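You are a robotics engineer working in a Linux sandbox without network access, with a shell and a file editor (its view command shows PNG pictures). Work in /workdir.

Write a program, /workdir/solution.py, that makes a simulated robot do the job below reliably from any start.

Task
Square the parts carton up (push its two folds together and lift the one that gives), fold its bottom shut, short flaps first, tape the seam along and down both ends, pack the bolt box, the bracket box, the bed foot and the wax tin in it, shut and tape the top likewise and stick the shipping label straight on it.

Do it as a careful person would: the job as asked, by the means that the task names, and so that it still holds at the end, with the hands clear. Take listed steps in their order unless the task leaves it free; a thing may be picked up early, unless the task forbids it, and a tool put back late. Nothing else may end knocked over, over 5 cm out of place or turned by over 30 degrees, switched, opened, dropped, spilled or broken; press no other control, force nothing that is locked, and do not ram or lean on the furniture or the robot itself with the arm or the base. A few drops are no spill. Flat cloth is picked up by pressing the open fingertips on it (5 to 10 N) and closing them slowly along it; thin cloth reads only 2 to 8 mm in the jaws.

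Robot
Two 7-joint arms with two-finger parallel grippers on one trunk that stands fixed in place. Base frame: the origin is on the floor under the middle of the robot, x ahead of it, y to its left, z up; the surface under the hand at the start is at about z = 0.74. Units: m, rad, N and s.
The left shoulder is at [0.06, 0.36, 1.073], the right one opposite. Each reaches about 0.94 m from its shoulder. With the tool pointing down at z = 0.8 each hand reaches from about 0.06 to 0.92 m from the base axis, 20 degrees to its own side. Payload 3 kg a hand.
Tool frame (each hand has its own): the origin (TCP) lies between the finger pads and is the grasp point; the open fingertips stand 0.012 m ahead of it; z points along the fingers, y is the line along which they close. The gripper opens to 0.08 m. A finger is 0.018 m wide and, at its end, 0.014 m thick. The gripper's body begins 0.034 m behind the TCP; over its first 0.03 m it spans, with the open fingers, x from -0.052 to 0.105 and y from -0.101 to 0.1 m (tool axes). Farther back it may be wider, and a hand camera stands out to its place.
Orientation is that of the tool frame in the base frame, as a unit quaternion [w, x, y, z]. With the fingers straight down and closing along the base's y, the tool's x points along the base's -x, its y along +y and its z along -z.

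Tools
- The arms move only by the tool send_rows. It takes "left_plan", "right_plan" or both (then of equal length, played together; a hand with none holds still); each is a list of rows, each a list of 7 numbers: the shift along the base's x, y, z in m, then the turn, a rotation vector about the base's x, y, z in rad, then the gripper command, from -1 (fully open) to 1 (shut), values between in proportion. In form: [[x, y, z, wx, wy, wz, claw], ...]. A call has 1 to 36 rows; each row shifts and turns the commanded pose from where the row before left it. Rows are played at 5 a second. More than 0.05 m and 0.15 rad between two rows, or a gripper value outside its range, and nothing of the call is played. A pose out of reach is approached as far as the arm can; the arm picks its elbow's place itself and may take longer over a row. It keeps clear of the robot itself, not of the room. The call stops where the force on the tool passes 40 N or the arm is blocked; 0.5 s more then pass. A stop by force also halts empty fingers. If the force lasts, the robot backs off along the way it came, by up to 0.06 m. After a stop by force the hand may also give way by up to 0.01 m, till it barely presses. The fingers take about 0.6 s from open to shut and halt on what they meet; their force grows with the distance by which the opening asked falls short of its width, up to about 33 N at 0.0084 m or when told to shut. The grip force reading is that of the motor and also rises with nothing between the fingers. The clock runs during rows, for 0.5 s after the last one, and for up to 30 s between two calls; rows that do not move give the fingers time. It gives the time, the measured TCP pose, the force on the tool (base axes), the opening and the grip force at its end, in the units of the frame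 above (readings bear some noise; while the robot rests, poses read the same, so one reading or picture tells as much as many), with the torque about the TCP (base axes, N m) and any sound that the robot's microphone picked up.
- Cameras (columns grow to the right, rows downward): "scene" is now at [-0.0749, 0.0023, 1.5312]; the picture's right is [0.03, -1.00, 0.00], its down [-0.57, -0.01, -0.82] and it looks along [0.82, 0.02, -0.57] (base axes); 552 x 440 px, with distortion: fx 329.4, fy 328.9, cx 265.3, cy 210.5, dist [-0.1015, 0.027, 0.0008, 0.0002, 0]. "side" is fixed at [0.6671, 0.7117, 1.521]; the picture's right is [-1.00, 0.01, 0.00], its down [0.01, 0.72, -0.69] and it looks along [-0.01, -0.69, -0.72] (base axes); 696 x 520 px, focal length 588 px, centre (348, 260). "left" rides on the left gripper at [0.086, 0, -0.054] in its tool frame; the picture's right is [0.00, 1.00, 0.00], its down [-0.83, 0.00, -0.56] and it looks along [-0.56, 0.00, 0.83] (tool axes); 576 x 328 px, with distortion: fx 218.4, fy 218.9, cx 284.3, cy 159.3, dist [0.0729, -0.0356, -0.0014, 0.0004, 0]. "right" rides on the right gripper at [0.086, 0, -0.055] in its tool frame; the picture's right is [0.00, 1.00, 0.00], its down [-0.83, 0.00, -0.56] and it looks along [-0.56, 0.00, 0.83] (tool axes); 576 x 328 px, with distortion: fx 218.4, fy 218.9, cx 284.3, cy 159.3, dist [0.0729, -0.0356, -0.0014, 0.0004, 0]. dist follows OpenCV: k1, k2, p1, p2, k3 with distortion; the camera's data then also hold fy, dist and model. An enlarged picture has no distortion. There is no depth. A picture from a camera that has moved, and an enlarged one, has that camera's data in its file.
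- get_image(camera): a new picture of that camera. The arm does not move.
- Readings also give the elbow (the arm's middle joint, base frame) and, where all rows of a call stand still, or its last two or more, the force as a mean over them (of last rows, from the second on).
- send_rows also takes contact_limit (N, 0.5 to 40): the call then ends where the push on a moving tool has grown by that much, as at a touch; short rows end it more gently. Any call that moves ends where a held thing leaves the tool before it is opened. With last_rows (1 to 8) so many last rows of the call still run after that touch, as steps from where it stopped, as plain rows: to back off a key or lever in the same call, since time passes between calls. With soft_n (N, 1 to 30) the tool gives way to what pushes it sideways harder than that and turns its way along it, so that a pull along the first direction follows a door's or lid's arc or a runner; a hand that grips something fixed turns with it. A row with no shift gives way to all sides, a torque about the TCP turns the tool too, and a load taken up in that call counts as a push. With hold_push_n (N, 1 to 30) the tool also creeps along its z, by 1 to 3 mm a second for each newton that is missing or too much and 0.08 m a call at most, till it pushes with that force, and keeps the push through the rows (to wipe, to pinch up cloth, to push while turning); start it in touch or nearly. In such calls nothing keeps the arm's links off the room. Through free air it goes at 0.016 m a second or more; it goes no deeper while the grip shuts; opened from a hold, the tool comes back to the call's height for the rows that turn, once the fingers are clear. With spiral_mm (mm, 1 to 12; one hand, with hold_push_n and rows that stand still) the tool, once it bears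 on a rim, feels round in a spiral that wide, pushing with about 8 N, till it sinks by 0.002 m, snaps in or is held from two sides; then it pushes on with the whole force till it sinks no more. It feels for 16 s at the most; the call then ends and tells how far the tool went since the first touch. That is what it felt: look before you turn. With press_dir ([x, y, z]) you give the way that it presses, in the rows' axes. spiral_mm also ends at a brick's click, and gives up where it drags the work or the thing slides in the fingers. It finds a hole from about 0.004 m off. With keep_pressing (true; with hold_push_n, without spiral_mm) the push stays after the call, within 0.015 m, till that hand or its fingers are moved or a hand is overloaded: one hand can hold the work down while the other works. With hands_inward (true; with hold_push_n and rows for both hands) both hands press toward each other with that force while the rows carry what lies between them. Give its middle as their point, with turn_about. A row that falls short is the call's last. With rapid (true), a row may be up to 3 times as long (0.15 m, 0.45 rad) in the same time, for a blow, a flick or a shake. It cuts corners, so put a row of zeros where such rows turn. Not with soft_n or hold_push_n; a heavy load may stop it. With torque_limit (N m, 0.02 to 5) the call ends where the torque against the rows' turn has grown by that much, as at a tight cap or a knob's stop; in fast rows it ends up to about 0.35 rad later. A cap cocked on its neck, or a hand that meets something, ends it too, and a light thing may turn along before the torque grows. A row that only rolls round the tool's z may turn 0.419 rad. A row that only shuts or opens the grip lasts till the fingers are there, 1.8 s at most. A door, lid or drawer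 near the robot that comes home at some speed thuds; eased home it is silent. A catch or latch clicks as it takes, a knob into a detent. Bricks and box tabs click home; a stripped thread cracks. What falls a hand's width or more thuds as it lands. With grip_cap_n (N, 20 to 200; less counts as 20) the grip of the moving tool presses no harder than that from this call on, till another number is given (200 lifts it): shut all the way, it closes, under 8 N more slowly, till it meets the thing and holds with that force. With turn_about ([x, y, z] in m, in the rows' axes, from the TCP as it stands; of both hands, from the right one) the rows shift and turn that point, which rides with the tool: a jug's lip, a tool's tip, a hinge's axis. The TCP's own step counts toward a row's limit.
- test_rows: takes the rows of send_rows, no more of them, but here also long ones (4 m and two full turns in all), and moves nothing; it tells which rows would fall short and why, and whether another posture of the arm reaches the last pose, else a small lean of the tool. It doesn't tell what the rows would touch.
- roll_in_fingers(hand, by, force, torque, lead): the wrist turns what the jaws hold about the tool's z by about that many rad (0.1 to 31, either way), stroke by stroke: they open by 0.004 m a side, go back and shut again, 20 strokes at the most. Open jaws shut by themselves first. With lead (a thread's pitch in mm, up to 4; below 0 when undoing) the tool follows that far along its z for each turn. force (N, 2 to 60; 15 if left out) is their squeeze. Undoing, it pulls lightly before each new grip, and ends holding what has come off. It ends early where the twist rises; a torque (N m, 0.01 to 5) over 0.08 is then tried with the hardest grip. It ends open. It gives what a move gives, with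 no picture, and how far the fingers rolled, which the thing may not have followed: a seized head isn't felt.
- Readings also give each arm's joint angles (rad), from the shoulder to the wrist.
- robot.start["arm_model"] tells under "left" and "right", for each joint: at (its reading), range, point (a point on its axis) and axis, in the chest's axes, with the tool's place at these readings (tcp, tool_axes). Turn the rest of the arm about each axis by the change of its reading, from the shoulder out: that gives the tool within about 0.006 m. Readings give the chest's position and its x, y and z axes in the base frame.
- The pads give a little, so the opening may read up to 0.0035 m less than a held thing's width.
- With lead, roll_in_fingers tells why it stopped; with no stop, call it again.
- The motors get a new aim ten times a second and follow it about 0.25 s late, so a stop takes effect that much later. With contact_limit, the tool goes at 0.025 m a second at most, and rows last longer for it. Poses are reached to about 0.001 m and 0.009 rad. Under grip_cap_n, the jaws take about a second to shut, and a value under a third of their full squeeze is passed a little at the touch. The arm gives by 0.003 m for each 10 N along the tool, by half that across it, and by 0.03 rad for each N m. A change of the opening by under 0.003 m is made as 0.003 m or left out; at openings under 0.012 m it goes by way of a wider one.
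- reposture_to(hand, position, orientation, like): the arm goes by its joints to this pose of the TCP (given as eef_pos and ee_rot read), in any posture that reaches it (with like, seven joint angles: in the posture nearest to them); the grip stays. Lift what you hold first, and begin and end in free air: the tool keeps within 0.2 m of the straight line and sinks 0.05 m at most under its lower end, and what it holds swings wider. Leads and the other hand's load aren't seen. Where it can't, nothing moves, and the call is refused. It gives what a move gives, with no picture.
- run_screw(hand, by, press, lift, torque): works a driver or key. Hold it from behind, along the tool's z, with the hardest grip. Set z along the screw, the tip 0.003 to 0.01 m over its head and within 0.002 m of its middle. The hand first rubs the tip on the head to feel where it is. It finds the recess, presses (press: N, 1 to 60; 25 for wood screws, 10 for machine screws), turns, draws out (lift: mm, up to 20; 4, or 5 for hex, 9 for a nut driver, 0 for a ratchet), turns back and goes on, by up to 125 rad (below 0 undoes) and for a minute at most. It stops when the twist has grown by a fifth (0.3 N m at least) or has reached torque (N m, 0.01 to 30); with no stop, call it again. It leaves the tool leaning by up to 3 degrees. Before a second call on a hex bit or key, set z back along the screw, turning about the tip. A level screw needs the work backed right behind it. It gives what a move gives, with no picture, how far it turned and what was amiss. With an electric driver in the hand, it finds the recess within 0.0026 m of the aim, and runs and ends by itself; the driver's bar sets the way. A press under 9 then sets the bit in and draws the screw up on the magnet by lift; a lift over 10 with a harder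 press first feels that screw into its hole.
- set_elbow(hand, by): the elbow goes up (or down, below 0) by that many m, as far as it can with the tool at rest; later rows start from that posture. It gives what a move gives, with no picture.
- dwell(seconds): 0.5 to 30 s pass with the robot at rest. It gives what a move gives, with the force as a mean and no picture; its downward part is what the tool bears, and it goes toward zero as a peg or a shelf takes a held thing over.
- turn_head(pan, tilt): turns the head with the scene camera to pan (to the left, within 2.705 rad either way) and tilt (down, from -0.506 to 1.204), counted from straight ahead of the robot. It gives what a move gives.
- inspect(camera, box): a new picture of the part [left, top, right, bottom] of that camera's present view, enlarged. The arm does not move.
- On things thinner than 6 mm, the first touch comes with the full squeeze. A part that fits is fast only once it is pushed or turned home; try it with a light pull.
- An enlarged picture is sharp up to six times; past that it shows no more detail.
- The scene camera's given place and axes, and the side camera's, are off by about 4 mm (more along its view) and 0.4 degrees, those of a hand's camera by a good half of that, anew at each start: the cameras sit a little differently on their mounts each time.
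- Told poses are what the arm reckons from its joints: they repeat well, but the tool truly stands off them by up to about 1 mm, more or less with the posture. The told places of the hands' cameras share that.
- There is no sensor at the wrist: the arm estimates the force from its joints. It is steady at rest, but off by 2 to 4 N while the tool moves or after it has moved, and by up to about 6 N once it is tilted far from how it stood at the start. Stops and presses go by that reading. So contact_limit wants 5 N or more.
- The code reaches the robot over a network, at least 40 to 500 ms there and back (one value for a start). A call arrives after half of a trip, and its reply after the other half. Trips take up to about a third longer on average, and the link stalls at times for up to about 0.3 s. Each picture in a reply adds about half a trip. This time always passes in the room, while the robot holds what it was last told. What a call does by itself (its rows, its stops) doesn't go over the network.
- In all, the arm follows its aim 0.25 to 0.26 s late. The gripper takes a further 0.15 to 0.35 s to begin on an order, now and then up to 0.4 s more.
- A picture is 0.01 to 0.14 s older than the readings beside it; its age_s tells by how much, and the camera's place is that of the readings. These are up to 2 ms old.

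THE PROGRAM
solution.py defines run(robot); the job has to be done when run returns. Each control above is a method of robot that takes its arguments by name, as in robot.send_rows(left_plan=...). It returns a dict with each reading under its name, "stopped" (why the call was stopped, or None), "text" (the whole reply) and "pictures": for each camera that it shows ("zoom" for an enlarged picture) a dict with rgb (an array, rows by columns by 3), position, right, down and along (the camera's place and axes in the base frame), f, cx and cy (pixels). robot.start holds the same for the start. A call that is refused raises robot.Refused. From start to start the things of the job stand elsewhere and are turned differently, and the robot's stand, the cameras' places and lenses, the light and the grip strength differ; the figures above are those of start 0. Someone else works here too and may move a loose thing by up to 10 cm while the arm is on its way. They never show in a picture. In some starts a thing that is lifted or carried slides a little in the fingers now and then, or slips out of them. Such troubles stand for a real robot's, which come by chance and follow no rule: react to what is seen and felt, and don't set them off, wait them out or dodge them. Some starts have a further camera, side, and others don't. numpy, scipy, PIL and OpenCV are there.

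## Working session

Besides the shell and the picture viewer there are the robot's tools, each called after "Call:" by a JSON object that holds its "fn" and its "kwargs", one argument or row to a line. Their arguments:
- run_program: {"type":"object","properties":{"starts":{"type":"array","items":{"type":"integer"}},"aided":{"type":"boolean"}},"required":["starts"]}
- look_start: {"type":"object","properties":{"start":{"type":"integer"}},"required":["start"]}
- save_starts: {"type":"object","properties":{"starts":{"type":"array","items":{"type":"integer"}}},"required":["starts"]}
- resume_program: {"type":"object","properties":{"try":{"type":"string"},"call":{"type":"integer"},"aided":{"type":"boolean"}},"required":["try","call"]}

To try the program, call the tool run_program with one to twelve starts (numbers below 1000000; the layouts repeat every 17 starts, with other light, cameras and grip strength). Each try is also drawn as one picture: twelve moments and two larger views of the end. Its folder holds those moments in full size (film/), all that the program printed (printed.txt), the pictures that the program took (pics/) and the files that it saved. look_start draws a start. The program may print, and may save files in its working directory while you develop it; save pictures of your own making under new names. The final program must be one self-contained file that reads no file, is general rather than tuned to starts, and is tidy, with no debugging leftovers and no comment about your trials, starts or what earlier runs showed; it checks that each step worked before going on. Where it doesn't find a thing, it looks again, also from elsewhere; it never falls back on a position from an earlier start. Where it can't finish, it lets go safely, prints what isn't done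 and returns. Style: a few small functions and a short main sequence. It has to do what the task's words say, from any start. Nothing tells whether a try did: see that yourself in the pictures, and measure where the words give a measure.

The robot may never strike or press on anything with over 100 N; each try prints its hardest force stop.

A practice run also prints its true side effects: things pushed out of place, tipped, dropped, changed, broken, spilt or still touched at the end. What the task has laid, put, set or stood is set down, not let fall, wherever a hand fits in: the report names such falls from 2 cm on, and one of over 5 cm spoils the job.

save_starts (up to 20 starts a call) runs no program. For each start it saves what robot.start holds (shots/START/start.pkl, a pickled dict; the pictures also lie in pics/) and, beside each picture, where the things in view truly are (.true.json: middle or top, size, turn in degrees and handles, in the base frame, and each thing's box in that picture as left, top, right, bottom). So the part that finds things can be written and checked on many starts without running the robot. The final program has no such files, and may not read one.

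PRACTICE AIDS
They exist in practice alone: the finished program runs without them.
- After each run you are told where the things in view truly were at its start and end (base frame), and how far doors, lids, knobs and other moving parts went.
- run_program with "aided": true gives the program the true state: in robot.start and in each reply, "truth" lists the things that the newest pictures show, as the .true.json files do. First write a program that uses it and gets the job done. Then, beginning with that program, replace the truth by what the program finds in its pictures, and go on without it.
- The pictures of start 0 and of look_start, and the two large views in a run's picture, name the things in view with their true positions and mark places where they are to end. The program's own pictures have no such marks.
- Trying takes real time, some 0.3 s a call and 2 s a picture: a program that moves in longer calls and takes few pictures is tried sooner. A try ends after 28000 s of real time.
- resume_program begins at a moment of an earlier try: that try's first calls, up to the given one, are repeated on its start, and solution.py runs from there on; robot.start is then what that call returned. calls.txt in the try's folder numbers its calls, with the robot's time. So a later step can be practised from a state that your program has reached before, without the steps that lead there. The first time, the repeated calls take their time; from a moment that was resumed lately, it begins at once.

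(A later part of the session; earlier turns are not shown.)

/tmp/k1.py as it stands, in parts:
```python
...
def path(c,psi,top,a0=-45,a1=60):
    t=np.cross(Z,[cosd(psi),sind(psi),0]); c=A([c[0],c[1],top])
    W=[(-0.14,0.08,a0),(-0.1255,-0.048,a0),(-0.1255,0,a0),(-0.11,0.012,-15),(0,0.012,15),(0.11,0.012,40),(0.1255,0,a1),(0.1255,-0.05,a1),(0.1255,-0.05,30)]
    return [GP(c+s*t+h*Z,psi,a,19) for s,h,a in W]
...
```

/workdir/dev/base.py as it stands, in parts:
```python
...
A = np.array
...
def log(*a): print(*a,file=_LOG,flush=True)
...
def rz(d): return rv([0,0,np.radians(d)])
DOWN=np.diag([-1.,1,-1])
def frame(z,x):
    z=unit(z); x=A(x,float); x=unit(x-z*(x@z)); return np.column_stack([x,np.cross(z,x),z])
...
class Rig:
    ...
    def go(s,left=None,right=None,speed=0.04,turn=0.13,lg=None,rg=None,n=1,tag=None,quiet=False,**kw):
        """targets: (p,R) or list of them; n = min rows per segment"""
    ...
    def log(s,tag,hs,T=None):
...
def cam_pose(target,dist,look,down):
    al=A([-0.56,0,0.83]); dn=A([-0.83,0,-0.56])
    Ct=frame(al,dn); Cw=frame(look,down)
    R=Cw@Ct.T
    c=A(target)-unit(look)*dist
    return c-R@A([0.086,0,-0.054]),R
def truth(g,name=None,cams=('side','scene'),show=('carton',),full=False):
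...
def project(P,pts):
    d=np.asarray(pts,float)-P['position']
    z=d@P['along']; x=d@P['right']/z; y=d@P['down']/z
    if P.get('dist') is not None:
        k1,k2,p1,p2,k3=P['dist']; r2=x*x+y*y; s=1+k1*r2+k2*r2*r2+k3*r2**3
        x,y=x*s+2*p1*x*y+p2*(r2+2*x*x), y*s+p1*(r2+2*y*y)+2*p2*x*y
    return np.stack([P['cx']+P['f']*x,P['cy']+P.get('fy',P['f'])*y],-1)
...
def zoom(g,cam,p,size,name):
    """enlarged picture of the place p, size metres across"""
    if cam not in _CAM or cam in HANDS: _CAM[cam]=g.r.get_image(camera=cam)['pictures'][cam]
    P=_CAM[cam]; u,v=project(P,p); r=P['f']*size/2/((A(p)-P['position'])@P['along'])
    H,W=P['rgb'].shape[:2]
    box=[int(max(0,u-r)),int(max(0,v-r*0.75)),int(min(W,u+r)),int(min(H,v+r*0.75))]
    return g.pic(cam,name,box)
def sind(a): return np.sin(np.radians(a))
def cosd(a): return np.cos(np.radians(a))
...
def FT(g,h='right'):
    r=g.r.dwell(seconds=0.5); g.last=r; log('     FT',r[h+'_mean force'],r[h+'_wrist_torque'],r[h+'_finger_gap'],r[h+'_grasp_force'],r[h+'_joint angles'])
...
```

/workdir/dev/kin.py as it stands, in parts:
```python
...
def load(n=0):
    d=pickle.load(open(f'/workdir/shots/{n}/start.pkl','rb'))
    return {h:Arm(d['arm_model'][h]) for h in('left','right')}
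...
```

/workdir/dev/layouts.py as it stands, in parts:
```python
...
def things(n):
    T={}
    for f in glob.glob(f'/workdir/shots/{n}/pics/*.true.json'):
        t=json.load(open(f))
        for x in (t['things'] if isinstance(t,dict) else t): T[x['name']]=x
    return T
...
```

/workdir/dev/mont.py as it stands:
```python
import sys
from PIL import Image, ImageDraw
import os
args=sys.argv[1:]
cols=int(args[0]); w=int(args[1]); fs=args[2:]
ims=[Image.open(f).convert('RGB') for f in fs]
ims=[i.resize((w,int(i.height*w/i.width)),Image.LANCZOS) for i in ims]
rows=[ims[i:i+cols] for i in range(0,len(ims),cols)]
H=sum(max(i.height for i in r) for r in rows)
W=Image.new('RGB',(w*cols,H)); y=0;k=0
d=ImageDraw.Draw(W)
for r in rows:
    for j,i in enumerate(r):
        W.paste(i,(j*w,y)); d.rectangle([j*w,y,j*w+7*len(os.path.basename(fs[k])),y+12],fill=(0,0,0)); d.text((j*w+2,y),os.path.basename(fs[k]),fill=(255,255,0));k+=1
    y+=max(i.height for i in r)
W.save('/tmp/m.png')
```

View /tmp/m.png

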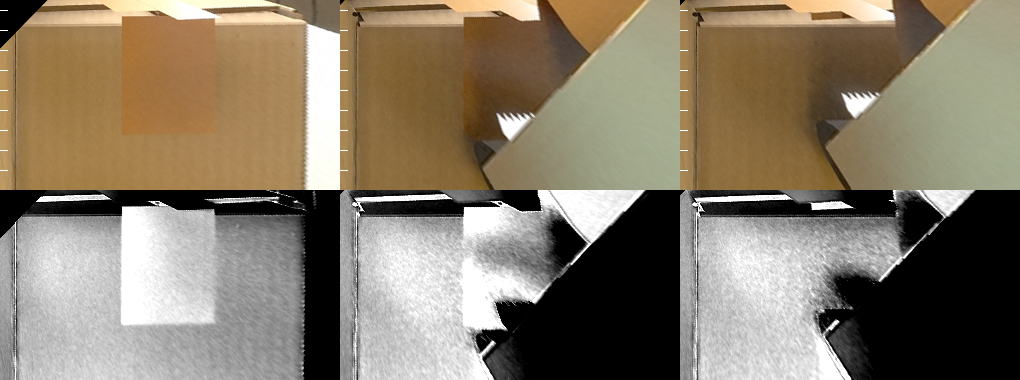

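```bash
cd /workdir/dev; python3 - <<'E'
from layouts import *
for n in range(17):
    T=things(n)
    print(n,*[(k[:7],T[k]['centre'][:2],T[k]['yaw']) for k in ('shipping label','bolt box','bracket box','bed foot','wax tin') if k in T], T['red tape gun']['centre'][:2],T['red tape gun']['yaw'])
for n in range(17):
    T=things(n)
    if 'label feeder' in T: print(T['label feeder'],T['shipping label']); break
print(set(k for n in range(17) for k in things(n) if 'carton' not in k))
E
python3 layouts.py
```

```text
0 ('shippin', [0.8, 0.323], -74.0) ('bolt bo', [0.893, 0.164], 136.0) ('bracket', [0.895, -0.18], -3.0) ('bed foo', [0.67, 0.346], 161.0) ('wax tin', [0.79, -0.465], -170.0) [0.764, -0.321] 10.0
1 ('shippin', [0.906, 0.235], -83.0) ('bolt bo', [0.656, 0.502], -43.0) ('bracket', [0.848, -0.452], 146.0) ('bed foo', [0.652, 0.374], -129.0) ('wax tin', [0.749, -0.495], 57.0) [0.764, -0.271] 10.0
2 ('shippin', [0.856, 0.38], -90.0) ('bolt bo', [0.626, 0.468], 110.0) ('bracket', [0.912, -0.375], -137.0) ('bed foo', [0.733, 0.545], 10.0) ('wax tin', [0.68, -0.401], -62.0) [0.764, -0.221] 10.0
3 ('shippin', [0.856, 0.33], -90.0) ('bolt bo', [0.756, 0.483], 42.0) ('bracket', [0.839, -0.41], 16.0) ('bed foo', [0.892, 0.223], 115.0) ('wax tin', [0.715, -0.484], 119.0) [0.764, -0.271] 10.0
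4 ('shippin', [0.834, 0.309], -112.0) ('bolt bo', [0.626, 0.283], -10.0) ('bracket', [0.864, -0.425], 6.0) ('bed foo', [0.877, 0.049], 10.0) ('wax tin', [0.736, -0.444], -89.0) [0.764, -0.271] 10.0
5 ('shippin', [0.856, 0.33], -90.0) ('bolt bo', [0.692, 0.331], 173.0) ('bracket', [0.861, -0.474], -27.0) ('bed foo', [0.821, 0.45], -124.0) ('wax tin', [0.759, -0.483], 63.0) [0.764, -0.271] 10.0
6 ('shippin', [0.856, 0.43], -90.0) ('bolt bo', [0.681, 0.524], -153.0) ('bracket', [0.785, -0.376], -153.0) ('bed foo', [0.783, 0.569], -162.0) ('wax tin', [0.656, -0.324], 166.0) [0.764, -0.171] 10.0
7 ('shippin', [0.93, 0.381], -92.0) ('bolt bo', [0.698, 0.413], -99.0) ('bracket', [0.811, -0.325], 24.0) ('bed foo', [0.905, 0.266], 133.0) ('wax tin', [0.669, -0.319], 17.0) [0.764, -0.171] 10.0
8 ('shippin', [0.842, 0.443], -110.0) ('bolt bo', [0.865, 0.285], 134.0) ('bracket', [0.849, -0.395], -141.0) ('bed foo', [0.603, 0.403], 99.0) ('wax tin', [0.626, -0.375], -24.0) [0.764, -0.221] 10.0
9 ('shippin', [0.886, 0.2], -89.0) ('bolt bo', [0.655, 0.387], 45.0) ('bracket', [0.797, -0.498], -118.0) ('bed foo', [0.691, 0.24], -91.0) ('wax tin', [0.644, -0.488], -151.0) [0.764, -0.321] 10.0
10 ('shippin', [0.856, 0.43], -90.0) ('bolt bo', [0.601, 0.412], -167.0) ('bracket', [0.824, -0.357], -27.0) ('bed foo', [0.941, 0.259], 156.0) ('wax tin', [0.671, -0.371], 0.0) [0.764, -0.171] 10.0Traceback (most recent call last):
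  File "<stdin>", line 4, in <module>
KeyError: 'red tape gun'
```

View /tmp/m.png

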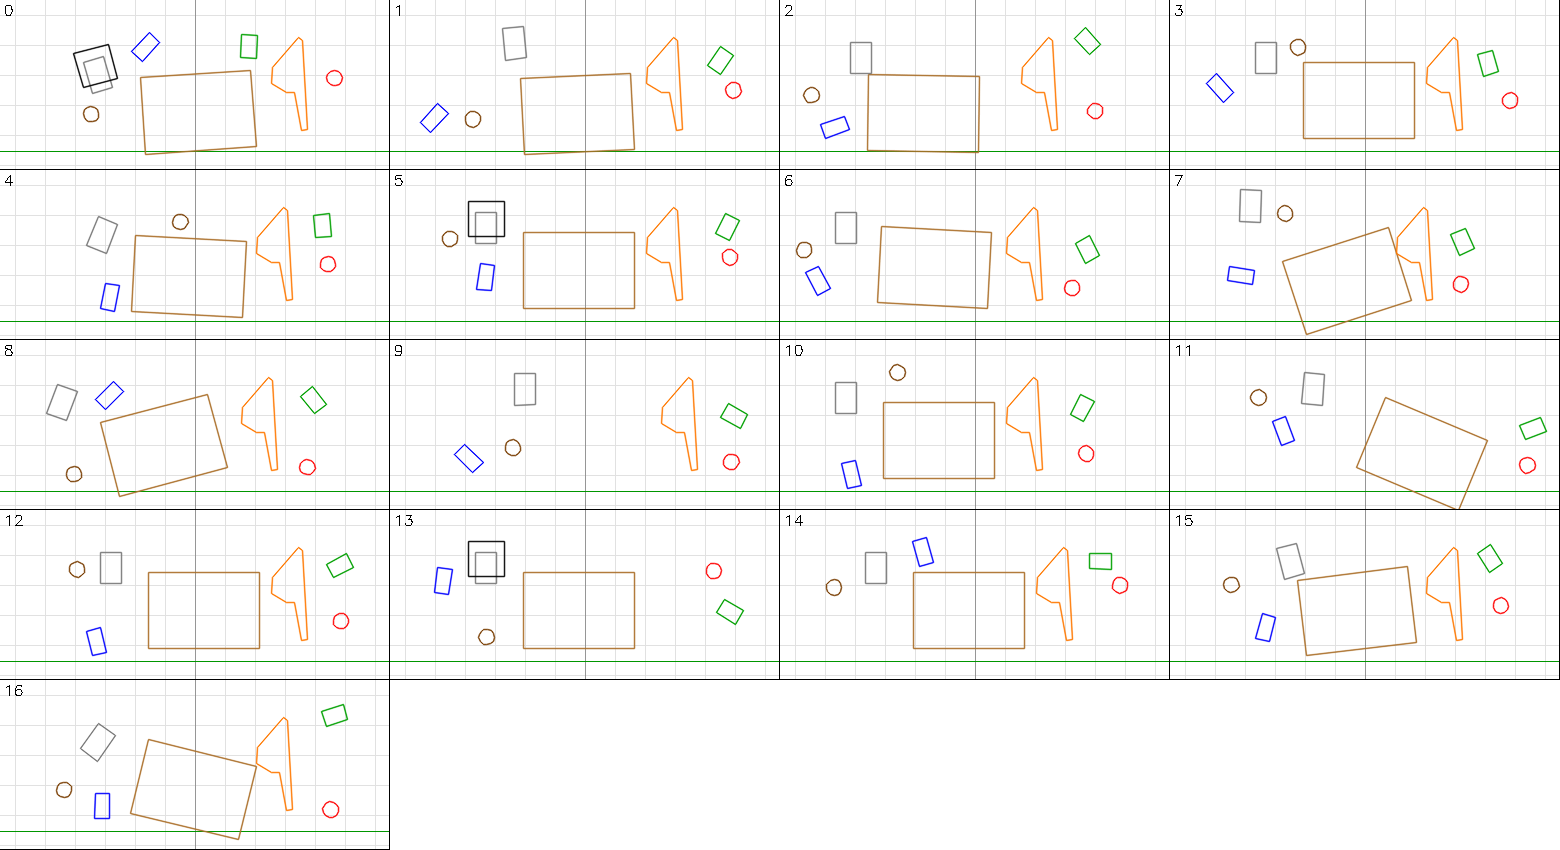

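```bash
cd /workdir; python3 - <<'E'
import sys; sys.path.insert(0,'dev')
from layouts import *
T=things(5); print(T['label feeder'],T['shipping label'])
E
cat > dev/e12.py <<'E'
def run(robot):
    g=Rig(robot)
    e=A([0.8035,0.33,0.815]); th=38
    R=frame([cosd(th),0,-sind(th)],[0,1,0])
    g.go(left=([0.66,0.33,0.98],rz(-90)@DOWN),right=([0.66,-0.1,1.0],rz(0)@DOWN),quiet=True)
    g.go(left=(e-0.07*R[:,2],R),right=cam_pose([0.80,0.33,0.83],0.33,[0.25,1,-0.25],[0,0,-1]),lg=-0.2)
    log(g.last['left_joint angles'])
    def view(n,p=e+[0.02,0,0.01],s=0.2): FT(g,'left'); zoom(g,'right',p,s,n); truth(g,None,cams=('side',),show=('label',))
    view('a')
    g.go(left=(e+[0.008,0,0.002],R),speed=0.01); view('b')
    g.go(lg=1,n=5); view('c')
    g.go(left=(e+[0.012,0,0.02],R),speed=0.004); view('d')
    g.go(left=(e+[0.012,0,0.05],R),speed=0.004); view('e')
    g.go(left=(e+[0.0,0,0.11],R),speed=0.006); view('f',e+[0.02,0,0.06],0.25)
E
cat dev/base.py dev/e12.py > solution.py
```

```text
{'name': 'label feeder', 'centre': [0.886, 0.33, 0.777], 'size': [0.12, 0.118, 0.075], 'yaw': -90.0, 'tilt': 0, 'foot_top_z': [0.74, 0.815], 'box': [267, 218, 331, 281]} {'name': 'shipping label', 'centre': [0.856, 0.33, 0.815], 'size': [0.07, 0.105, 0.0], 'yaw': -90.0, 'tilt': 0, 'foot_top_z': [0.814, 0.816], 'box': [279, 238, 319, 271]}
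```

Call:
{"fn": "run_program", "kwargs": {
  "starts": [14],
  "aided": true
}}

```text
start 14: the program ran to its end; ended at 40 s after 31 calls; force stops 0; side effects: pk label is still touched; pk carton back is still touched; picture: runs/027_start14/film.png
truly, at the start (base frame, m): parts carton middle [0.715, 0.095, 0.742], turned -90.0 degrees; bolt box middle [0.91, 0.174, 0.756], turned -165.0 degrees; parts carton inside top [0.67, 0.095, 0.818], turned -90.0 degrees; bracket box middle [0.879, -0.418, 0.757], turned 89.0 degrees; bed foot middle [0.792, 0.47, 0.758], turned 39.0 degrees; wax tin middle [0.799, -0.483, 0.752], turned 31.0 degrees; shipping label middle [0.856, 0.33, 0.815], turned -90.0 degrees; parts carton right bottom flap middle [0.63, -0.09, 0.744], turned to -0.0 degrees (shut 90.0, open 0.0); parts carton back bottom flap middle [0.626, -0.055, 0.751], turned to 0.0 degrees (shut 90.0, open 0.0); parts carton right wall middle [0.715, -0.09, 0.744], turned to 2.0 degrees (shut 90.0, open 0.0); parts carton back wall middle [0.715, -0.055, 0.751], turned to 178.0 degrees (shut 90.0, open 0.0); parts carton left bottom flap middle [0.63, 0.13, 0.748], turned to 0.0 degrees (shut 90.0, open 0.0); red tape gun middle [0.764, -0.271, 0.769], turned 10.0 degrees; parts carton front bottom flap middle [0.626, 0.095, 0.742], turned to 0.0 degrees (shut 90.0, open 0.0); parts carton left wall middle [0.715, 0.13, 0.748], turned to 2.0 degrees (shut 90.0, open 0.0); parts carton back top flap middle [0.804, -0.055, 0.751], turned to 0.0 degrees (shut 90.0, open 0.0)
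truly, at the end (base frame, m): parts carton middle [0.718, 0.097, 0.746], turned -91.0 degrees; bolt box middle [0.91, 0.174, 0.756], turned -165.0 degrees; parts carton inside top [0.673, 0.095, 0.822], turned -91.0 degrees; bracket box middle [0.879, -0.418, 0.757], turned 89.0 degrees; bed foot middle [0.792, 0.47, 0.758], turned 39.0 degrees; wax tin middle [0.799, -0.483, 0.752], turned 31.0 degrees; shipping label middle [0.836, 0.33, 0.894], turned -90.0 degrees; parts carton left wall middle [0.718, 0.132, 0.753], turned to 2.0 degrees (shut 90.0, open 0.0); parts carton left top flap middle [0.803, 0.13, 0.753], turned to 0.0 degrees (shut 90.0, open 0.0); parts carton front top flap middle [0.807, 0.096, 0.746], turned to -0.0 degrees (shut 90.0, open 0.0); parts carton left bottom flap middle [0.634, 0.133, 0.753], turned to 0.0 degrees (shut 90.0, open 0.0); parts carton front bottom flap middle [0.629, 0.098, 0.746], turned to 0.0 degrees (shut 90.0, open 0.0); label feeder middle [0.886, 0.33, 0.777], turned -90.0 degrees; parts carton back wall middle [0.716, -0.053, 0.749], turned to 178.0 degrees (shut 90.0, open 0.0); parts carton back top flap middle [0.804, -0.055, 0.749], turned to 0.0 degrees (shut 90.0, open 0.0); parts carton back bottom flap middle [0.627, -0.052, 0.749], turned to 0.0 degrees (shut 90.0, open 0.0)
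truly, parts that move: parts carton right bottom flap turns from 90 (shut) to 0 (open) degrees: -0 at the start, -0 to -0 on the way, -0 at the end; parts carton back bottom flap turns from 90 (shut) to 0 (open) degrees: 0 at the start, 0 to 0 on the way, 0 at the end; parts carton right wall turns from 90 (shut) to 0 (open) degrees: 2 at the start, 2 to 2 on the way, 2 at the end; parts carton back wall turns from 90 (shut) to 0 (open) degrees: 178 at the start, 178 to 178 on the way, 178 at the end; parts carton left bottom flap turns from 90 (shut) to 0 (open) degrees: 0 at the start, 0 to 0 on the way, 0 at the end; parts carton front bottom flap turns from 90 (shut) to 0 (open) degrees: 0 at the start, 0 to 0 on the way, 0 at the end; parts carton left wall turns from 90 (shut) to 0 (open) degrees: 2 at the start, 2 to 2 on the way, 2 at the end; parts carton back top flap turns from 90 (shut) to 0 (open) degrees: 0 at the start, 0 to 0 on the way, 0 at the end
```

```bash
cd /workdir; dev/lg 150 ; d=$(ls -d runs/*/|tail -1); python3 dev/mont.py 3 500 $d/{a,b,c,d,e,f}.png
```

```text
06:14:26
[t=9.7] l:[0.7426 0.332 0.8637] F=[0.5 0.6 -4.9] g=0.048 ERR 0.008 RERR 0.043 r:[0.742 0.0857 0.858] F=[0. -1.2 2.5] g=0.08 ERR 0.017 RERR 0.138 stopp
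[-0.763, 0.817, 0.791, 1.88, -2.393, 0.361, 0.335]
 FT [1.0, 0.01, -4.25] [-0.05, -0.33, 0.08] 0.048 0.0 [-0.763, 0.815, 0.792, 1.881, -2.391, 0.36, 0.335]
 T label feeder:[0.886, 0.33, 0.777] y-90.0 t0 shipping label:[0.856, 0.33, 0.815] y-90.0 t0
[t=15.2] l:[0.8116 0.3295 0.8173] F=[1.1 -1.9 -4.7] g=0.048 
 FT [1.07, -1.97, -4.69] [0.1, -0.16, -0.05] 0.048 0.1 [-0.632, 1.07, 0.731, 1.559, -2.419, 0.332, 0.248]
 T label feeder:[0.886, 0.33, 0.777] y-90.0 t0 shipping label:[0.856, 0.33, 0.815] y-90.0 t0
[t=20.9] l:[0.812 0.3292 0.8288] F=[-1.4 1.9 14.] g=0.0034 ERR 0.012 
 FT [-2.18, 1.19, 14.72] [0.11, -0.59, -0.1] 0.0032 21.5 [-0.646, 1.056, 0.749, 1.573, -2.449, 0.342, 0.272]
 T label feeder:[0.886, 0.33, 0.777] y-90.0 t0 shipping label:[0.857, 0.33, 0.823] y-90.0 t0
[t=25.8] l:[0.8157 0.3286 0.8364] F=[0.7 -1.1 -2.6] g=0.0003 
 FT [0.81, -1.52, -2.63] [0.26, -0.04, -0.11] 0.0003 21.1 [-0.623, 1.035, 0.723, 1.559, -2.358, 0.311, 0.213]
 T label feeder:[0.886, 0.33, 0.777] y-90.0 t0 shipping label:[0.86, 0.33, 0.828] y-90.0 t6
[t=31.2] l:[0.8154 0.3295 0.8662] F=[1.4 -0.8 -5.1] g=0.0003 
 FT [1.43, -0.79, -5.1] [0.08, -0.28, -0.07] 0.0003 20.7 [-0.627, 0.963, 0.716, 1.592, -2.276, 0.29, 0.176]
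 T label feeder:[0.886, 0.33, 0.777] y-90.0 t0 shipping label:[0.855, 0.33, 0.843] y-90.0 t32
[t=37.2] l:[0.8036 0.3289 0.9268] F=[2.1 -1.6 -5.2] g=0.0003 
 FT [1.81, -1.84, -4.87] [0.18, -0.1, -0.04] 0.0003 20.7 [-0.648, 0.798, 0.71, 1.688, -2.119, 0.246, 0.11]
 T label feeder:[0.886, 0.33, 0.777] y-90.0 t0 shipping label:[0.836, 0.33, 0.894] y-90.0 t48
```

View /tmp/m.png

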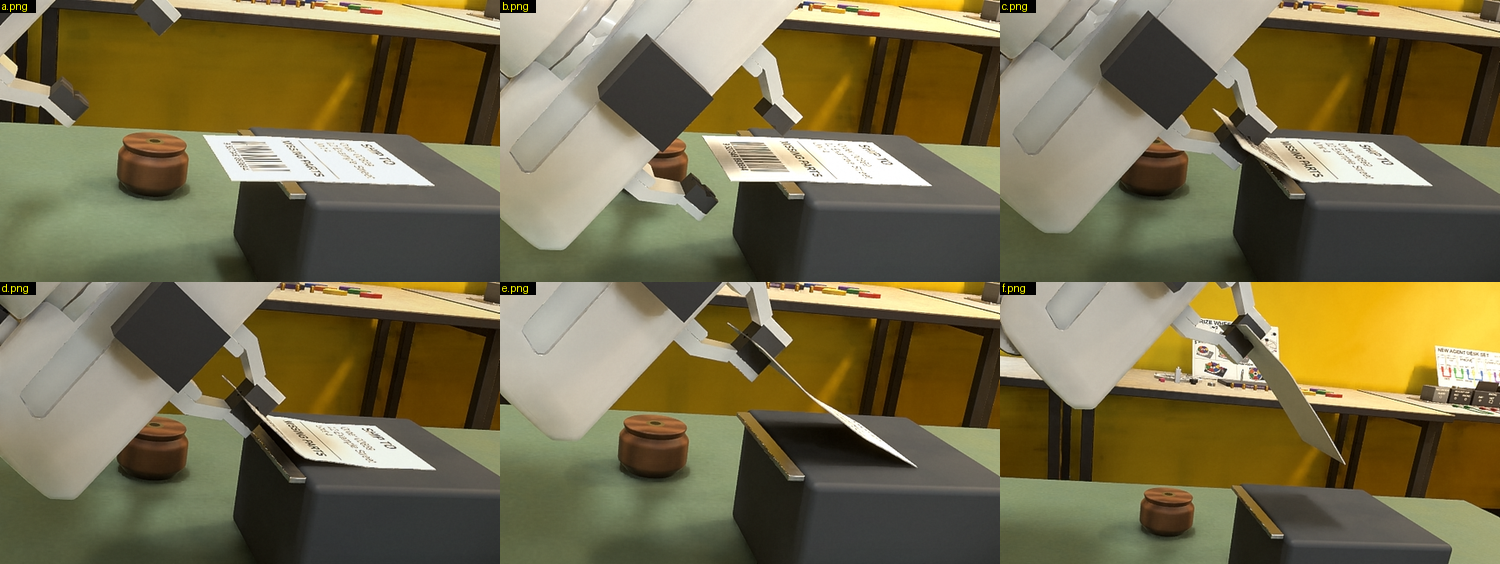

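```bash
cd /workdir; cat > dev/e12.py <<'E'
def run(robot):
    g=Rig(robot); th=62; top=0.7525
    R=frame([cosd(th),0,-sind(th)],[0,1,0])
    g.go(right=[(g.cmd['right'][0]+[0,-0.03,0.06],None),cam_pose([0.70,0.08,0.77],0.26,[0.15,1,-0.6],[0,0,-1])],quiet=True)
    g.go(left=[([0.70,0.25,0.92],None),([0.69,0.08,0.88],R)])
    def view(n,p=[0.71,0.08,0.775],s=0.17): FT(g,'left'); zoom(g,'right',p,s,n); truth(g,None,cams=('side',),show=('shipping',))
    view('a',[0.71,0.08,0.83],0.2)
    g.go(left=[([0.69,0.08,0.83],R),([0.675,0.08,0.812],R)],speed=0.006); view('b')
    g.go(left=[([0.66,0.08,0.795],R),([0.655,0.08,0.782],R)],speed=0.005); view('c')
    robot.dwell(seconds=3)
    g.go(lg=0.65,n=4); view('d')
    g.go(left=([0.63,0.08,0.80],R),speed=0.005); view('e')
    g.go(left=([0.60,0.08,0.85],R),speed=0.01); view('f')
E
cat dev/base.py dev/e12.py > solution.py
```

```text
(no output)
```

Call:
{"fn": "resume_program", "kwargs": {
  "try": "027_start14",
  "call": 31,
  "aided": true
}}

```text
start 14: the program ran to its end; ended at 80 s after 32 calls; force stops 0; side effects: pk label is still touched; pk label does not stay where it was left; picture: runs/028_start14/film.png
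truly, at the start (base frame, m): parts carton middle [0.715, 0.095, 0.742], turned -90.0 degrees; bolt box middle [0.91, 0.174, 0.756], turned -165.0 degrees; parts carton inside top [0.67, 0.095, 0.818], turned -90.0 degrees; bracket box middle [0.879, -0.418, 0.757], turned 89.0 degrees; bed foot middle [0.792, 0.47, 0.758], turned 39.0 degrees; wax tin middle [0.799, -0.483, 0.752], turned 31.0 degrees; shipping label middle [0.856, 0.33, 0.815], turned -90.0 degrees; parts carton right bottom flap middle [0.63, -0.09, 0.744], turned to -0.0 degrees (shut 90.0, open 0.0); parts carton back bottom flap middle [0.626, -0.055, 0.751], turned to 0.0 degrees (shut 90.0, open 0.0); parts carton right wall middle [0.715, -0.09, 0.744], turned to 2.0 degrees (shut 90.0, open 0.0); parts carton back wall middle [0.715, -0.055, 0.751], turned to 178.0 degrees (shut 90.0, open 0.0); parts carton left bottom flap middle [0.63, 0.13, 0.748], turned to 0.0 degrees (shut 90.0, open 0.0); red tape gun middle [0.764, -0.271, 0.769], turned 10.0 degrees; parts carton front bottom flap middle [0.626, 0.095, 0.742], turned to 0.0 degrees (shut 90.0, open 0.0); parts carton left wall middle [0.715, 0.13, 0.748], turned to 2.0 degrees (shut 90.0, open 0.0); parts carton back top flap middle [0.804, -0.055, 0.751], turned to 0.0 degrees (shut 90.0, open 0.0)
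truly, at the end (base frame, m): parts carton middle [0.651, 0.109, 0.742], turned -74.0 degrees; bolt box middle [0.91, 0.174, 0.756], turned -165.0 degrees; parts carton inside top [0.608, 0.097, 0.818], turned -74.0 degrees; bracket box middle [0.879, -0.418, 0.757], turned 89.0 degrees; bed foot middle [0.792, 0.47, 0.758], turned 39.0 degrees; wax tin middle [0.799, -0.483, 0.752], turned 31.0 degrees; shipping label middle [0.612, 0.088, 0.804], turned -80.0 degrees; parts carton back wall middle [0.693, -0.035, 0.751], turned to 178.0 degrees (shut 90.0, open 0.0); parts carton back bottom flap middle [0.608, -0.059, 0.751], turned to 0.0 degrees (shut 90.0, open 0.0); parts carton front bottom flap middle [0.566, 0.085, 0.742], turned to 0.0 degrees (shut 90.0, open 0.0); parts carton left bottom flap middle [0.56, 0.119, 0.748], turned to 0.0 degrees (shut 90.0, open 0.0); parts carton left wall middle [0.641, 0.143, 0.748], turned to 2.0 degrees (shut 90.0, open 0.0); parts carton back top flap middle [0.778, -0.01, 0.751], turned to 0.0 degrees (shut 90.0, open 0.0); parts carton left top flap middle [0.723, 0.167, 0.748], turned to 0.0 degrees (shut 90.0, open 0.0); parts carton front top flap middle [0.736, 0.134, 0.742], turned to 0.0 degrees (shut 90.0, open 0.0); red tape gun middle [0.756, -0.292, 0.769], turned 31.0 degrees
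truly, parts that move: parts carton right bottom flap turns from 90 (shut) to 0 (open) degrees: -0 at the start, -0 to -0 on the way, -0 at the end; parts carton back bottom flap turns from 90 (shut) to 0 (open) degrees: 0 at the start, 0 to 0 on the way, 0 at the end; parts carton right wall turns from 90 (shut) to 0 (open) degrees: 2 at the start, 2 to 2 on the way, 2 at the end; parts carton back wall turns from 90 (shut) to 0 (open) degrees: 178 at the start, 178 to 178 on the way, 178 at the end; parts carton left bottom flap turns from 90 (shut) to 0 (open) degrees: 0 at the start, 0 to 0 on the way, 0 at the end; parts carton front bottom flap turns from 90 (shut) to 0 (open) degrees: 0 at the start, 0 to 0 on the way, 0 at the end; parts carton left wall turns from 90 (shut) to 0 (open) degrees: 2 at the start, 2 to 2 on the way, 2 at the end; parts carton back top flap turns from 90 (shut) to 0 (open) degrees: 0 at the start, 0 to 0 on the way, 0 at the end
```

```bash
cd /workdir; dev/lg 110 | grep -v FT; d=$(ls -d runs/*/|tail -1); python3 dev/mont.py 3 450 $d/{a,b,c,d,e,f}.png
```

```text
06:20:25
[t=45.9] l:[0.6892 0.0793 0.8793] F=[-1.1 1.8 -4.] g=0.0003 
 T shipping label:[0.708, 0.08, 0.837] y-90.0 t67
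[t=52.4] l:[0.6755 0.0794 0.8111] F=[0.8 -1.6 -2.4] g=0.0003 
 T shipping label:[0.711, 0.08, 0.785] y-90.0 t38
[t=57.9] l:[0.6553 0.0801 0.7808] F=[1. 1. -1.9] g=0.0003 
 T shipping label:[0.695, 0.08, 0.77] y-90.0 t6
[t=66.9] l:[0.6553 0.08 0.7809] F=[0.8 0.7 -1.9] g=0.0144 
 T shipping label:[0.692, 0.08, 0.768] y-90.0 t8
[t=72.0] l:[0.6304 0.08 0.7992] F=[0.1 -1.1 -3.1] g=0.0144 
 T shipping label:[0.663, 0.087, 0.778] y-81.0 t41
[t=77.0] l:[0.6 0.08 0.8489] F=[1. -0.3 -3.3] g=0.0144 
 T shipping label:[0.612, 0.088, 0.804] y-80.0 t67
```

View /tmp/m.png

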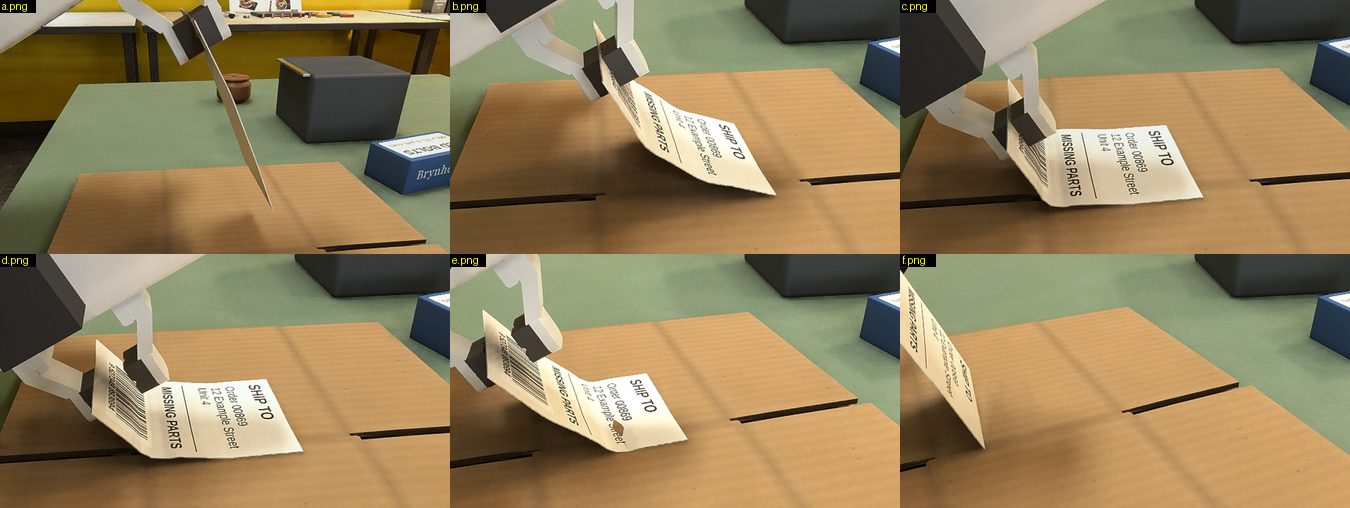

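```bash
cd /workdir; for r in 008 010 015; do echo "=== $r"; sed -n '/^def run/,$p' runs/${r}_start14/solution.py; done; cat runs/010_start14/log.txt | sed 's/  */ /g; s/\[ /[/g' | cut -c1-170 | tail -24; cat runs/015_start14/log.txt | sed 's/  */ /g; s/\[ /[/g' | cut -c1-170 | tail -14
```

```text
=== 008
def run(robot):
    g=Rig(robot)
    g.go(left=tip([0.715,0.02,0.76],DOWN),right=([0.5,-0.4,1.0],DOWN))
    g.go(left=tip([0.715,0.02,0.748],DOWN),speed=0.003)
    p=g.cmd['left'][0]
    g.go(left=(p+[-0.1,0.0,0],DOWN),speed=0.01)
    g.go(left=(p+[-0.1,0.0,0.1],DOWN))
    T=truth(g,None,cams=('scene',))
    c=T['parts carton']['centre']
    x=c[0]; yl=c[1]+0.11; yr=c[1]-0.26
    def L(dy,z,t=0):
        R=rx(-t)@rz(-90)@DOWN
        return at([x,yl+dy,z+0.018*np.sin(np.radians(t))],R,[-0.009,0,0.012])
    # right: outer finger's inner tip edge at given point
    gap=0.06
    def Rr(y,z,t): return at([x,y,z],rx(t)@DOWN,[0,-gap/2,0.012])
    g.go(left=L(0.015,0.82),right=Rr(yr-0.015,0.82,15),lg=-0.25,rg=1-2*gap/0.08)
    g.go(left=L(0.015,0.742),right=Rr(yr-0.015,0.744,15),speed=0.02)
    g.go(left=L(0.0,0.742),right=Rr(yr-0.003,0.744,15),speed=0.005)
    for i in range(12):
        g.go(right=Rr(yr+i*0.003,0.744,15),speed=0.003)
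        if abs(g.last['right_wrist_force'][1])>10: break
    truth(g,'s1',cams=('scene',))
    y0=yr+i*0.003
    def P(a,press=0,pre=0):
        t=np.radians(a)
        tilt=15+10*min(1,a/60)
        # inner finger tip on top wall
        R=rx(tilt)@DOWN
        corner=A([x,yl-0.22-0.15*np.cos(t)-0.0035*np.sin(t)+pre,0.747+0.15*np.sin(t)-press])
        dz=gap*np.sin(np.radians(tilt))-0.005
        dy=(dz/np.tan(t) if a>90-tilt else dz*np.tan(np.radians(tilt)))
        return Rr(corner[1]+dy,corner[2]-dz,tilt)
    pre=y0-yr
    g.go(right=[P(a,0,pre) for a in (5,10,15)],speed=0.005)
    truth(g,'s15',cams=('scene',))
    g.go(right=[P(a,0,pre) for a in (20,25,30)],speed=0.005)
    truth(g,'s30',cams=('scene',))
    g.go(right=[P(a,0,pre*(50-a)/20) for a in (35,40,45,50)],speed=0.01)
    truth(g,'s50',cams=('scene',))
    g.go(right=[P(a) for a in (55,60,65,70,75,80,85)],left=[L(0,0.742,t) for t in (5,10,15,20,25,28,30)],speed=0.01)
    truth(g,'s85')
    for pr in (0.003,0.006,0.009,0.012,0.015):
        g.go(right=P(85,pr),speed=0.003)
        if g.F('right')[2]>12: break
    p,R=g.cmd['left']
    g.go(left=[(p+[0,0.03,0.02],R),(p+[-0.1,0.2,0.25],R)])
    truth(g,'b85')
    g.go(right=[P(a,pr) for a in range(90,111,5)],speed=0.01)
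    truth(g,'c110')
    g.go(right=[P(a,0.005) for a in range(115,141,5)],speed=0.01)
    truth(g,'c140')
    p,R=g.cmd['right']
    g.go(right=[P(a,-0.01) for a in range(140,69,-10)],speed=0.01)
    truth(g,'d')
    g.go(right=(g.cmd['right'][0]+[0,-0.1,0.1],None),speed=0.02)
    truth(g,'e')
    robot.dwell(seconds=20)
    truth(g,'f',cams=('scene',))
=== 010
def run(robot):
    g=Rig(robot)
    T=truth(g,None,cams=('scene',))
    c=T['parts carton']['centre']
    x=c[0]; yl=c[1]+0.11; yr=c[1]-0.26
    def L(dy,z,t=0): return at([x,yl+dy,z+0.018*np.sin(np.radians(t))],rx(-t)@rz(-90)@DOWN,[-0.009,0,0.012])
    def R(y,z): return at([x,y,z],DOWN,[0,0.014,0.012])
    g.go(left=L(0.012,0.79),right=R(yr-0.012,0.79),lg=1,rg=1,quiet=True)
    g.go(left=L(0.012,0.741),right=R(yr-0.012,0.741),speed=0.015,quiet=True)
    g.go(left=L(-0.008,0.741),right=R(yr+0.008,0.741),speed=0.004)
    g.go(left=L(-0.008,0.741),right=R(yr+0.008,0.749),speed=0.004)
    g.go(left=L(-0.014,0.741),right=R(yr+0.016,0.749),speed=0.004)
    truth(g,None,cams=('scene',))
    def P(a,pre=0,dz=0):
        t=np.radians(a); return R(yr+0.15*(1-np.cos(t))+pre,0.741+0.15*(np.sin(t)-0.035)+dz)
    g.go(left=[L(-d,0.741) for d in (0.012,0.008,0.005,0.003)],right=[P(a,d) for a,d in ((8,0.014),(14,0.01),(20,0.006),(30,0.003))],speed=0.005)
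    truth(g,None,cams=('scene',))
    g.go(left=[L(-0.002,0.741,t) for t in (0,0,6,12,18,18)],right=[P(a) for a in (40,50,60,70,80,85)],speed=0.01)
    truth(g,'s85')
    p=g.cmd['right'][0]
    g.go(right=([x,p[1]-0.011,0.897-0.034+0.002],DOWN),speed=0.01)
    truth(g,None,cams=('scene',))
    g.go(right=([x,p[1]-0.011,0.897-0.034-0.006],DOWN),speed=0.004)
    truth(g,None,cams=('scene',))
    pl,Rl=g.cmd['left']
    g.go(left=[(pl+[0,0.03,0.02],Rl),(pl+[-0.1,0.2,0.25],Rl)])
    T=truth(g,'b85')
    a0=[v['now'] for k,v in T.items() if 'left wall' in k or 'right wall' in k][0]
    p=g.cmd['right'][0]
    def Q(a,dz=0):
        t=np.radians(a); t0=np.radians(a0)
        return (p+[0,0.15*(np.cos(t0)-np.cos(t)),0.15*(np.sin(t)-np.sin(t0))+dz],DOWN)
    g.go(right=[Q(a) for a in range(95,116,5)],speed=0.01)
    truth(g,None,cams=('scene',))
    g.go(right=[Q(a,0.003) for a in range(120,141,5)],speed=0.01)
    truth(g,'c140')
    g.go(right=[Q(a,0.012) for a in range(140,99,-10)],speed=0.01)
    truth(g,None,cams=('scene',))
    g.go(right=(g.cmd['right'][0]+[0,-0.1,0.08],None),speed=0.01)
    truth(g,'e')
    robot.dwell(seconds=20)
    truth(g,'f',cams=('scene',))
=== 015
def run(robot):
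    g=Rig(robot)
    c=A([0.628,0.086,0.8185]); y0=1
    g.go(right=([0.55,-0.35,1.0],DOWN),lg=-1,quiet=True)
    R0=frame([1,0,0],[0,1,0]); pl=A([-0.112,0,0.0768])
    def P(c,yaw,roll,back=0):
        C=rz(yaw)@ry(roll); return A(c)+C@(pl-[back,0,0]),C@R0
    g.repost('left',P(c+[0,0,0.03],y0,0,0.07),like=[0.99,0.4,-0.13,2.48,-2.25,1.36,1.4])
    g.go(left=[P(c,y0,0,0.05),P(c,y0,0)],speed=0.02,lg=-0.3)
    g.go(lg=1,n=5); FT(g,'left')
    truth(g,'a')
    g.go(left=P(c+[0,0,0.05],y0,0),speed=0.015); FT(g,'left')
    truth(g,'b')
    e=A([0.665,0.04,0.8675])
    def Q(f): 
        a=90*f; p=c+(e-c)*f; p[2]=0.74+0.1275*sind(a)+0.0785*cosd(a)+0.045; return P(p,y0+(90-y0)*f,a)
    g.go(left=[Q(f) for f in (0.25,0.5)],turn=0.1); FT(g,'left')
    truth(g,'c')
    g.go(left=[Q(f) for f in (0.75,1)],turn=0.1); FT(g,'left')
    truth(g,'d')
    g.go(left=P(e,90,90),speed=0.008); FT(g,'left')
    truth(g,'e')
 T :[0.623, 0.095, 0.742] y-90.0 t0 bB=0 bT=0 bW=178 fB=0 fT=0 lB=0 lW=2 rB=-0 rW=2
[t=19.5] l:[0.6235 0.2131 0.7545] F=[0.9 13.7 -1.4] g=0.0 ERR 0.007 r:[0.6227 -0.1784 0.7545] F=[1. -13.4 -0.2] g=0.0 ERR 0.008 
[t=20.8] l:[0.6235 0.2129 0.7545] F=[1.1 13.4 -1.8] g=0.0 ERR 0.007 r:[0.6221 -0.1783 0.761 ] F=[1. -13.6 -1.4] g=0.0 ERR 0.007 
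[t=22.0] l:[0.6243 0.2133 0.7546] F=[2.2 24.5 -0.6] g=0.0 ERR 0.013 r:[0.6229 -0.1771 0.7607] F=[0.9 -27.2 0.3] g=0.0 ERR 0.014 
 T :[0.624, 0.094, 0.742] y-90.0 t0 bT=0 bW=176 fB=0 fT=0 lB=0 lT=0 lW=4 rB=-0 rW=4
[t=26.6] l:[0.623 0.2142 0.7543] F=[1.7 6.4 -2. ] g=0.0 ERR 0.003 r:[0.6225 -0.1599 0.8241] F=[0.3 -5.3 0.4] g=0.0 ERR 0.004 
 T :[0.623, 0.094, 0.742] y-90.0 t0 bT=0 bW=151 fB=0 fT=0 lB=0 lT=0 lW=29 rB=-0 rW=29
[t=31.4] l:[0.623 0.2164 0.756 ] F=[0.1 3. -5. ] g=0.0 r:[0.622 -0.0449 0.8977] F=[-0.3 -3.1 0.2] g=0.0 ERR 0.003 
 T s85 :[0.623, 0.052, 0.743] y-91.0 t0 bB=0 bT=0 bW=79 lB=0 lT=0 lW=101 rB=-0 rT=-0 rW=101
[t=34.1] r:[0.6224 -0.0556 0.8666] F=[-0.9 -2.5 2.3] g=0.0 ERR 0.003 
 T :[0.623, 0.051, 0.742] y-90.0 t0 bB=0 bT=0 bW=78 lB=0 lT=0 lW=102 rB=-0 rT=-0 rW=102
[t=36.0] r:[0.6217 -0.0556 0.8594] F=[-1.2 -2.8 3.9] g=0.0 ERR 0.004 
 T :[0.623, 0.05, 0.742] y-90.0 t0 bB=0 bT=0 bW=77 lB=0 lT=0 lW=103 rB=-0 rT=-0 rW=103
[t=39.1] l:[0.523 0.4146 1.0063] F=[0. 0.4 -3.2] g=0.0 
 T b85 :[0.623, 0.05, 0.742] y-90.0 t0 bB=0 bT=0 bW=76 fB=0 fT=0 lW=104 rB=-0 rT=-0 rW=104
[t=43.3] r:[0.622 -0.027 0.849] F=[-0.4 -1. 2.7] g=0.0 ERR 0.003 
 T :[0.623, 0.056, 0.742] y-90.0 t0 bB=0 bT=0 bW=65 fB=0 fT=0 lW=115 rB=-0 rT=-0 rW=115
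[t=46.8] r:[0.6255 0.0235 0.8271] F=[-3. -9.9 27.7] g=0.0 ERR 0.017 
 T c140 :[0.626, 0.076, 0.742] y-90.0 t0 bB=0 bT=0 bW=45 fB=0 fT=0 lW=135 rB=-0 rT=-0 rW=135
[t=49.1] r:[0.627 0.0255 0.8286] F=[-0.8 -0.5 9.1] g=0.0086 ERR 0.097 stopped in row 3 (right hand): the force on the tool passed its limit at 40 N (the readings are from
 T :[0.628, 0.086, 0.742] y-89.0 t0 bB=0 bT=0 bW=45 fB=0 fT=0 lW=135 rB=-0 rT=-0 rW=135
[t=53.1] r:[0.6265 -0.0751 0.9061] F=[-1.5 0.5 -0.5] g=0.0 
 T e :[0.628, 0.086, 0.742] y-89.0 t0 bB=0 bT=0 bW=92 fB=0 fT=0 rB=-0 rT=-0 rW=88
 T f :[0.628, 0.086, 0.742] y-89.0 t0 bB=0 bT=0 bW=92 fB=0 fT=0 rB=-0 rT=-0 rW=88
 FT [1.78, -2.29, -2.99] [0.22, -0.22, 0.13] 0.0034 20.7 [0.929, 0.386, -0.106, 2.522, -2.272, 1.388, 1.421]
 T a :[0.628, 0.086, 0.742] y-89.0 t0 bB=0 bT=0 bW=92 fB=0 lB=0 lT=0 lW=88 rB=-0 rW=88
[t=72.0] l:[0.5162 0.0844 0.9446] F=[1.4 -3.5 -6.5] g=0.0034 
 FT [1.3, -3.63, -6.52] [0.19, -0.38, 0.23] 0.0034 20.8 [0.918, 0.225, -0.113, 2.571, -2.279, 1.321, 1.332]
 T b :[0.624, 0.086, 0.79] y-89.0 t1 bB=1 bT=0 bW=92 fB=0 lB=0 lT=0 lW=88 rB=-0 rW=88
[t=77.7] l:[0.6291 0.0448 1.0631] F=[0.9 -0.2 -5.8] g=0.0034 
 FT [0.69, -0.15, -5.84] [0.01, -0.03, 0.05] 0.0034 21.2 [0.75, 0.297, -0.072, 1.805, -0.871, 1.131, 0.335]
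 T c :[0.604, 0.027, 0.876] y-45.0 t45 bB=0 bT=0 bW=94 fB=0 lB=0 lW=86 rB=-0 rT=-0 rW=86
[t=83.4] l:[0.6649 0.1167 1.0238] F=[0.8 -0.7 -2.8] g=0.0034 
 FT [0.93, -0.55, -2.6] [0.1, 0.12, 0.04] 0.0034 21.2 [0.468, 0.358, -0.096, 1.709, 0.033, 1.079, 0.367]
 T d :[0.657, -0.034, 0.904] y0.0 t87 bB=-2 bT=0 bW=95 fB=0 lB=0 lW=85 rB=-0 rT=-0 rW=85
[t=88.0] l:[0.6653 0.1175 0.9788] F=[2.6 -0.2 -1.5] g=0.0034 
 FT [2.53, -0.1, -1.91] [0.12, 0.42, 0.11] 0.0034 20.6 [0.463, 0.405, -0.091, 1.758, 0.04, 0.986, 0.36]
 T e :[0.657, -0.036, 0.867] y0.0 t90 bB=0 bT=-0 bW=95 fB=0 lB=0 lW=85 rB=-0 rT=-0 rW=85
```

```bash
cd /workdir; python3 - <<'E'
import sys,pickle,numpy as np,cv2,os
sys.path.insert(0,'/workdir/dev'); os.chdir('/tmp')
from base import project
from layouts import things
tiles=[]
for n in range(17):
    d=pickle.load(open(f'/workdir/shots/{n}/start.pkl','rb')); T=things(n)
    o=[]
    for cam in ('left','right'):
        P=d['pictures'][cam]; xs=np.arange(0.48,0.62,0.001); e=[]
        for y in np.arange(-0.6,0.61,0.05):
            uv=project(P,np.stack([xs,0*xs+y,0*xs+0.74],-1)).astype(np.float32)
            if (uv<2).any() and 0: continue
            c=cv2.remap(P['rgb'],uv[None,:,0],uv[None,:,1],cv2.INTER_LINEAR)[0].astype(float)
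            g=(c[:,1]-c[:,0])/(c.sum(1)+1)>0.02
            if g[-20:].all() and c[max(0,g.argmax()-4)].sum()>0: e.append(xs[g.argmax()])
        o.append(np.round(np.median(e),3) if e else None)
    print(n,o,T['wax tin']['foot_top_z'],d['chest position'],'side' in d['pictures'],end=' | ' if n%2==0 else '\n')
    tiles.append(cv2.resize(d['pictures']['left']['rgb'][::-1,::-1,::-1],(288,164)))
tiles+=[np.zeros_like(tiles[0])]*3
cv2.imwrite('/tmp/m.png',np.vstack([np.hstack(tiles[i:i+5]) for i in range(0,20,5)]))
print(list(d.keys())); print({k:(v if k!='rgb' else v.shape) for k,v in P.items()})
E
```

```text
0 [np.float64(0.535), np.float64(0.544)] [0.74, 0.765] [-0.0001, -0.0, 1.0729] True | 1 [np.float64(0.538), np.float64(0.545)] [0.74, 0.765] [-0.0001, 0.0001, 1.073] True
2 [np.float64(0.535), np.float64(0.541)] [0.74, 0.765] [0.0, -0.0, 1.0729] True | 3 [np.float64(0.532), None] [0.74, 0.765] [-0.0, 0.0001, 1.0731] True
4 [np.float64(0.542), np.float64(0.56)] [0.74, 0.765] [-0.0002, 0.0002, 1.0729] True | 5 [np.float64(0.538), np.float64(0.544)] [0.74, 0.765] [-0.0, 0.0, 1.073] True
6 [np.float64(0.542), np.float64(0.537)] [0.74, 0.765] [0.0001, -0.0, 1.0733] True | 7 [np.float64(0.536), np.float64(0.542)] [0.74, 0.765] [-0.0, -0.0, 1.0729] True
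8 [np.float64(0.538), np.float64(0.538)] [0.74, 0.765] [0.0, -0.0001, 1.073] True | 9 [np.float64(0.539), None] [0.74, 0.765] [0.0001, 0.0001, 1.0731] True
10 [np.float64(0.54), np.float64(0.538)] [0.74, 0.765] [0.0, 0.0001, 1.073] True | 11 [np.float64(0.541), np.float64(0.538)] [0.74, 0.765] [-0.0001, -0.0001, 1.0729] True
12 [np.float64(0.536), np.float64(0.539)] [0.74, 0.765] [0.0, -0.0, 1.0731] True | 13 [np.float64(0.541), np.float64(0.54)] [0.74, 0.765] [-0.0001, -0.0, 1.0729] True
14 [np.float64(0.542), np.float64(0.537)] [0.74, 0.765] [-0.0, -0.0001, 1.0728] True | 15 [np.float64(0.542), np.float64(0.54)] [0.74, 0.765] [-0.0001, 0.0001, 1.0729] True
16 [np.float64(0.541), np.float64(0.535)] [0.74, 0.765] [0.0, 0.0, 1.0728] True | ['stopped', 'text', 't', 'left_eef_pos', 'left_ee_rot', 'left_wrist_force', 'left_wrist_torque', 'left_finger_gap', 'left_grasp_force', 'left_joint angles', 'left_elbow', 'right_eef_pos', 'right_ee_rot', 'right_wrist_force', 'right_wrist_torque', 'right_finger_gap', 'right_grasp_force', 'right_joint angles', 'right_elbow', 'chest position', 'chest axes', 'head pan, tilt', 'pictures', 'arm_model']
{'position': array([ 0.4151, -0.2066,  1.12  ]), 'right': array([ 0.0005,  1.    , -0.0008]), 'down': array([0.8273, 0.0001, 0.5617]), 'along': array([ 0.5617, -0.001 , -0.8274]), 'f': 218.4, 'cx': 284.3, 'cy': 159.3, 'fy': 218.9, 'dist': array([ 0.0729, -0.0356, -0.0014,  0.0004,  0.    ]), 'model': 'radial', 'age_s': 0.039, 'rgb': (328, 576, 3)}
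```

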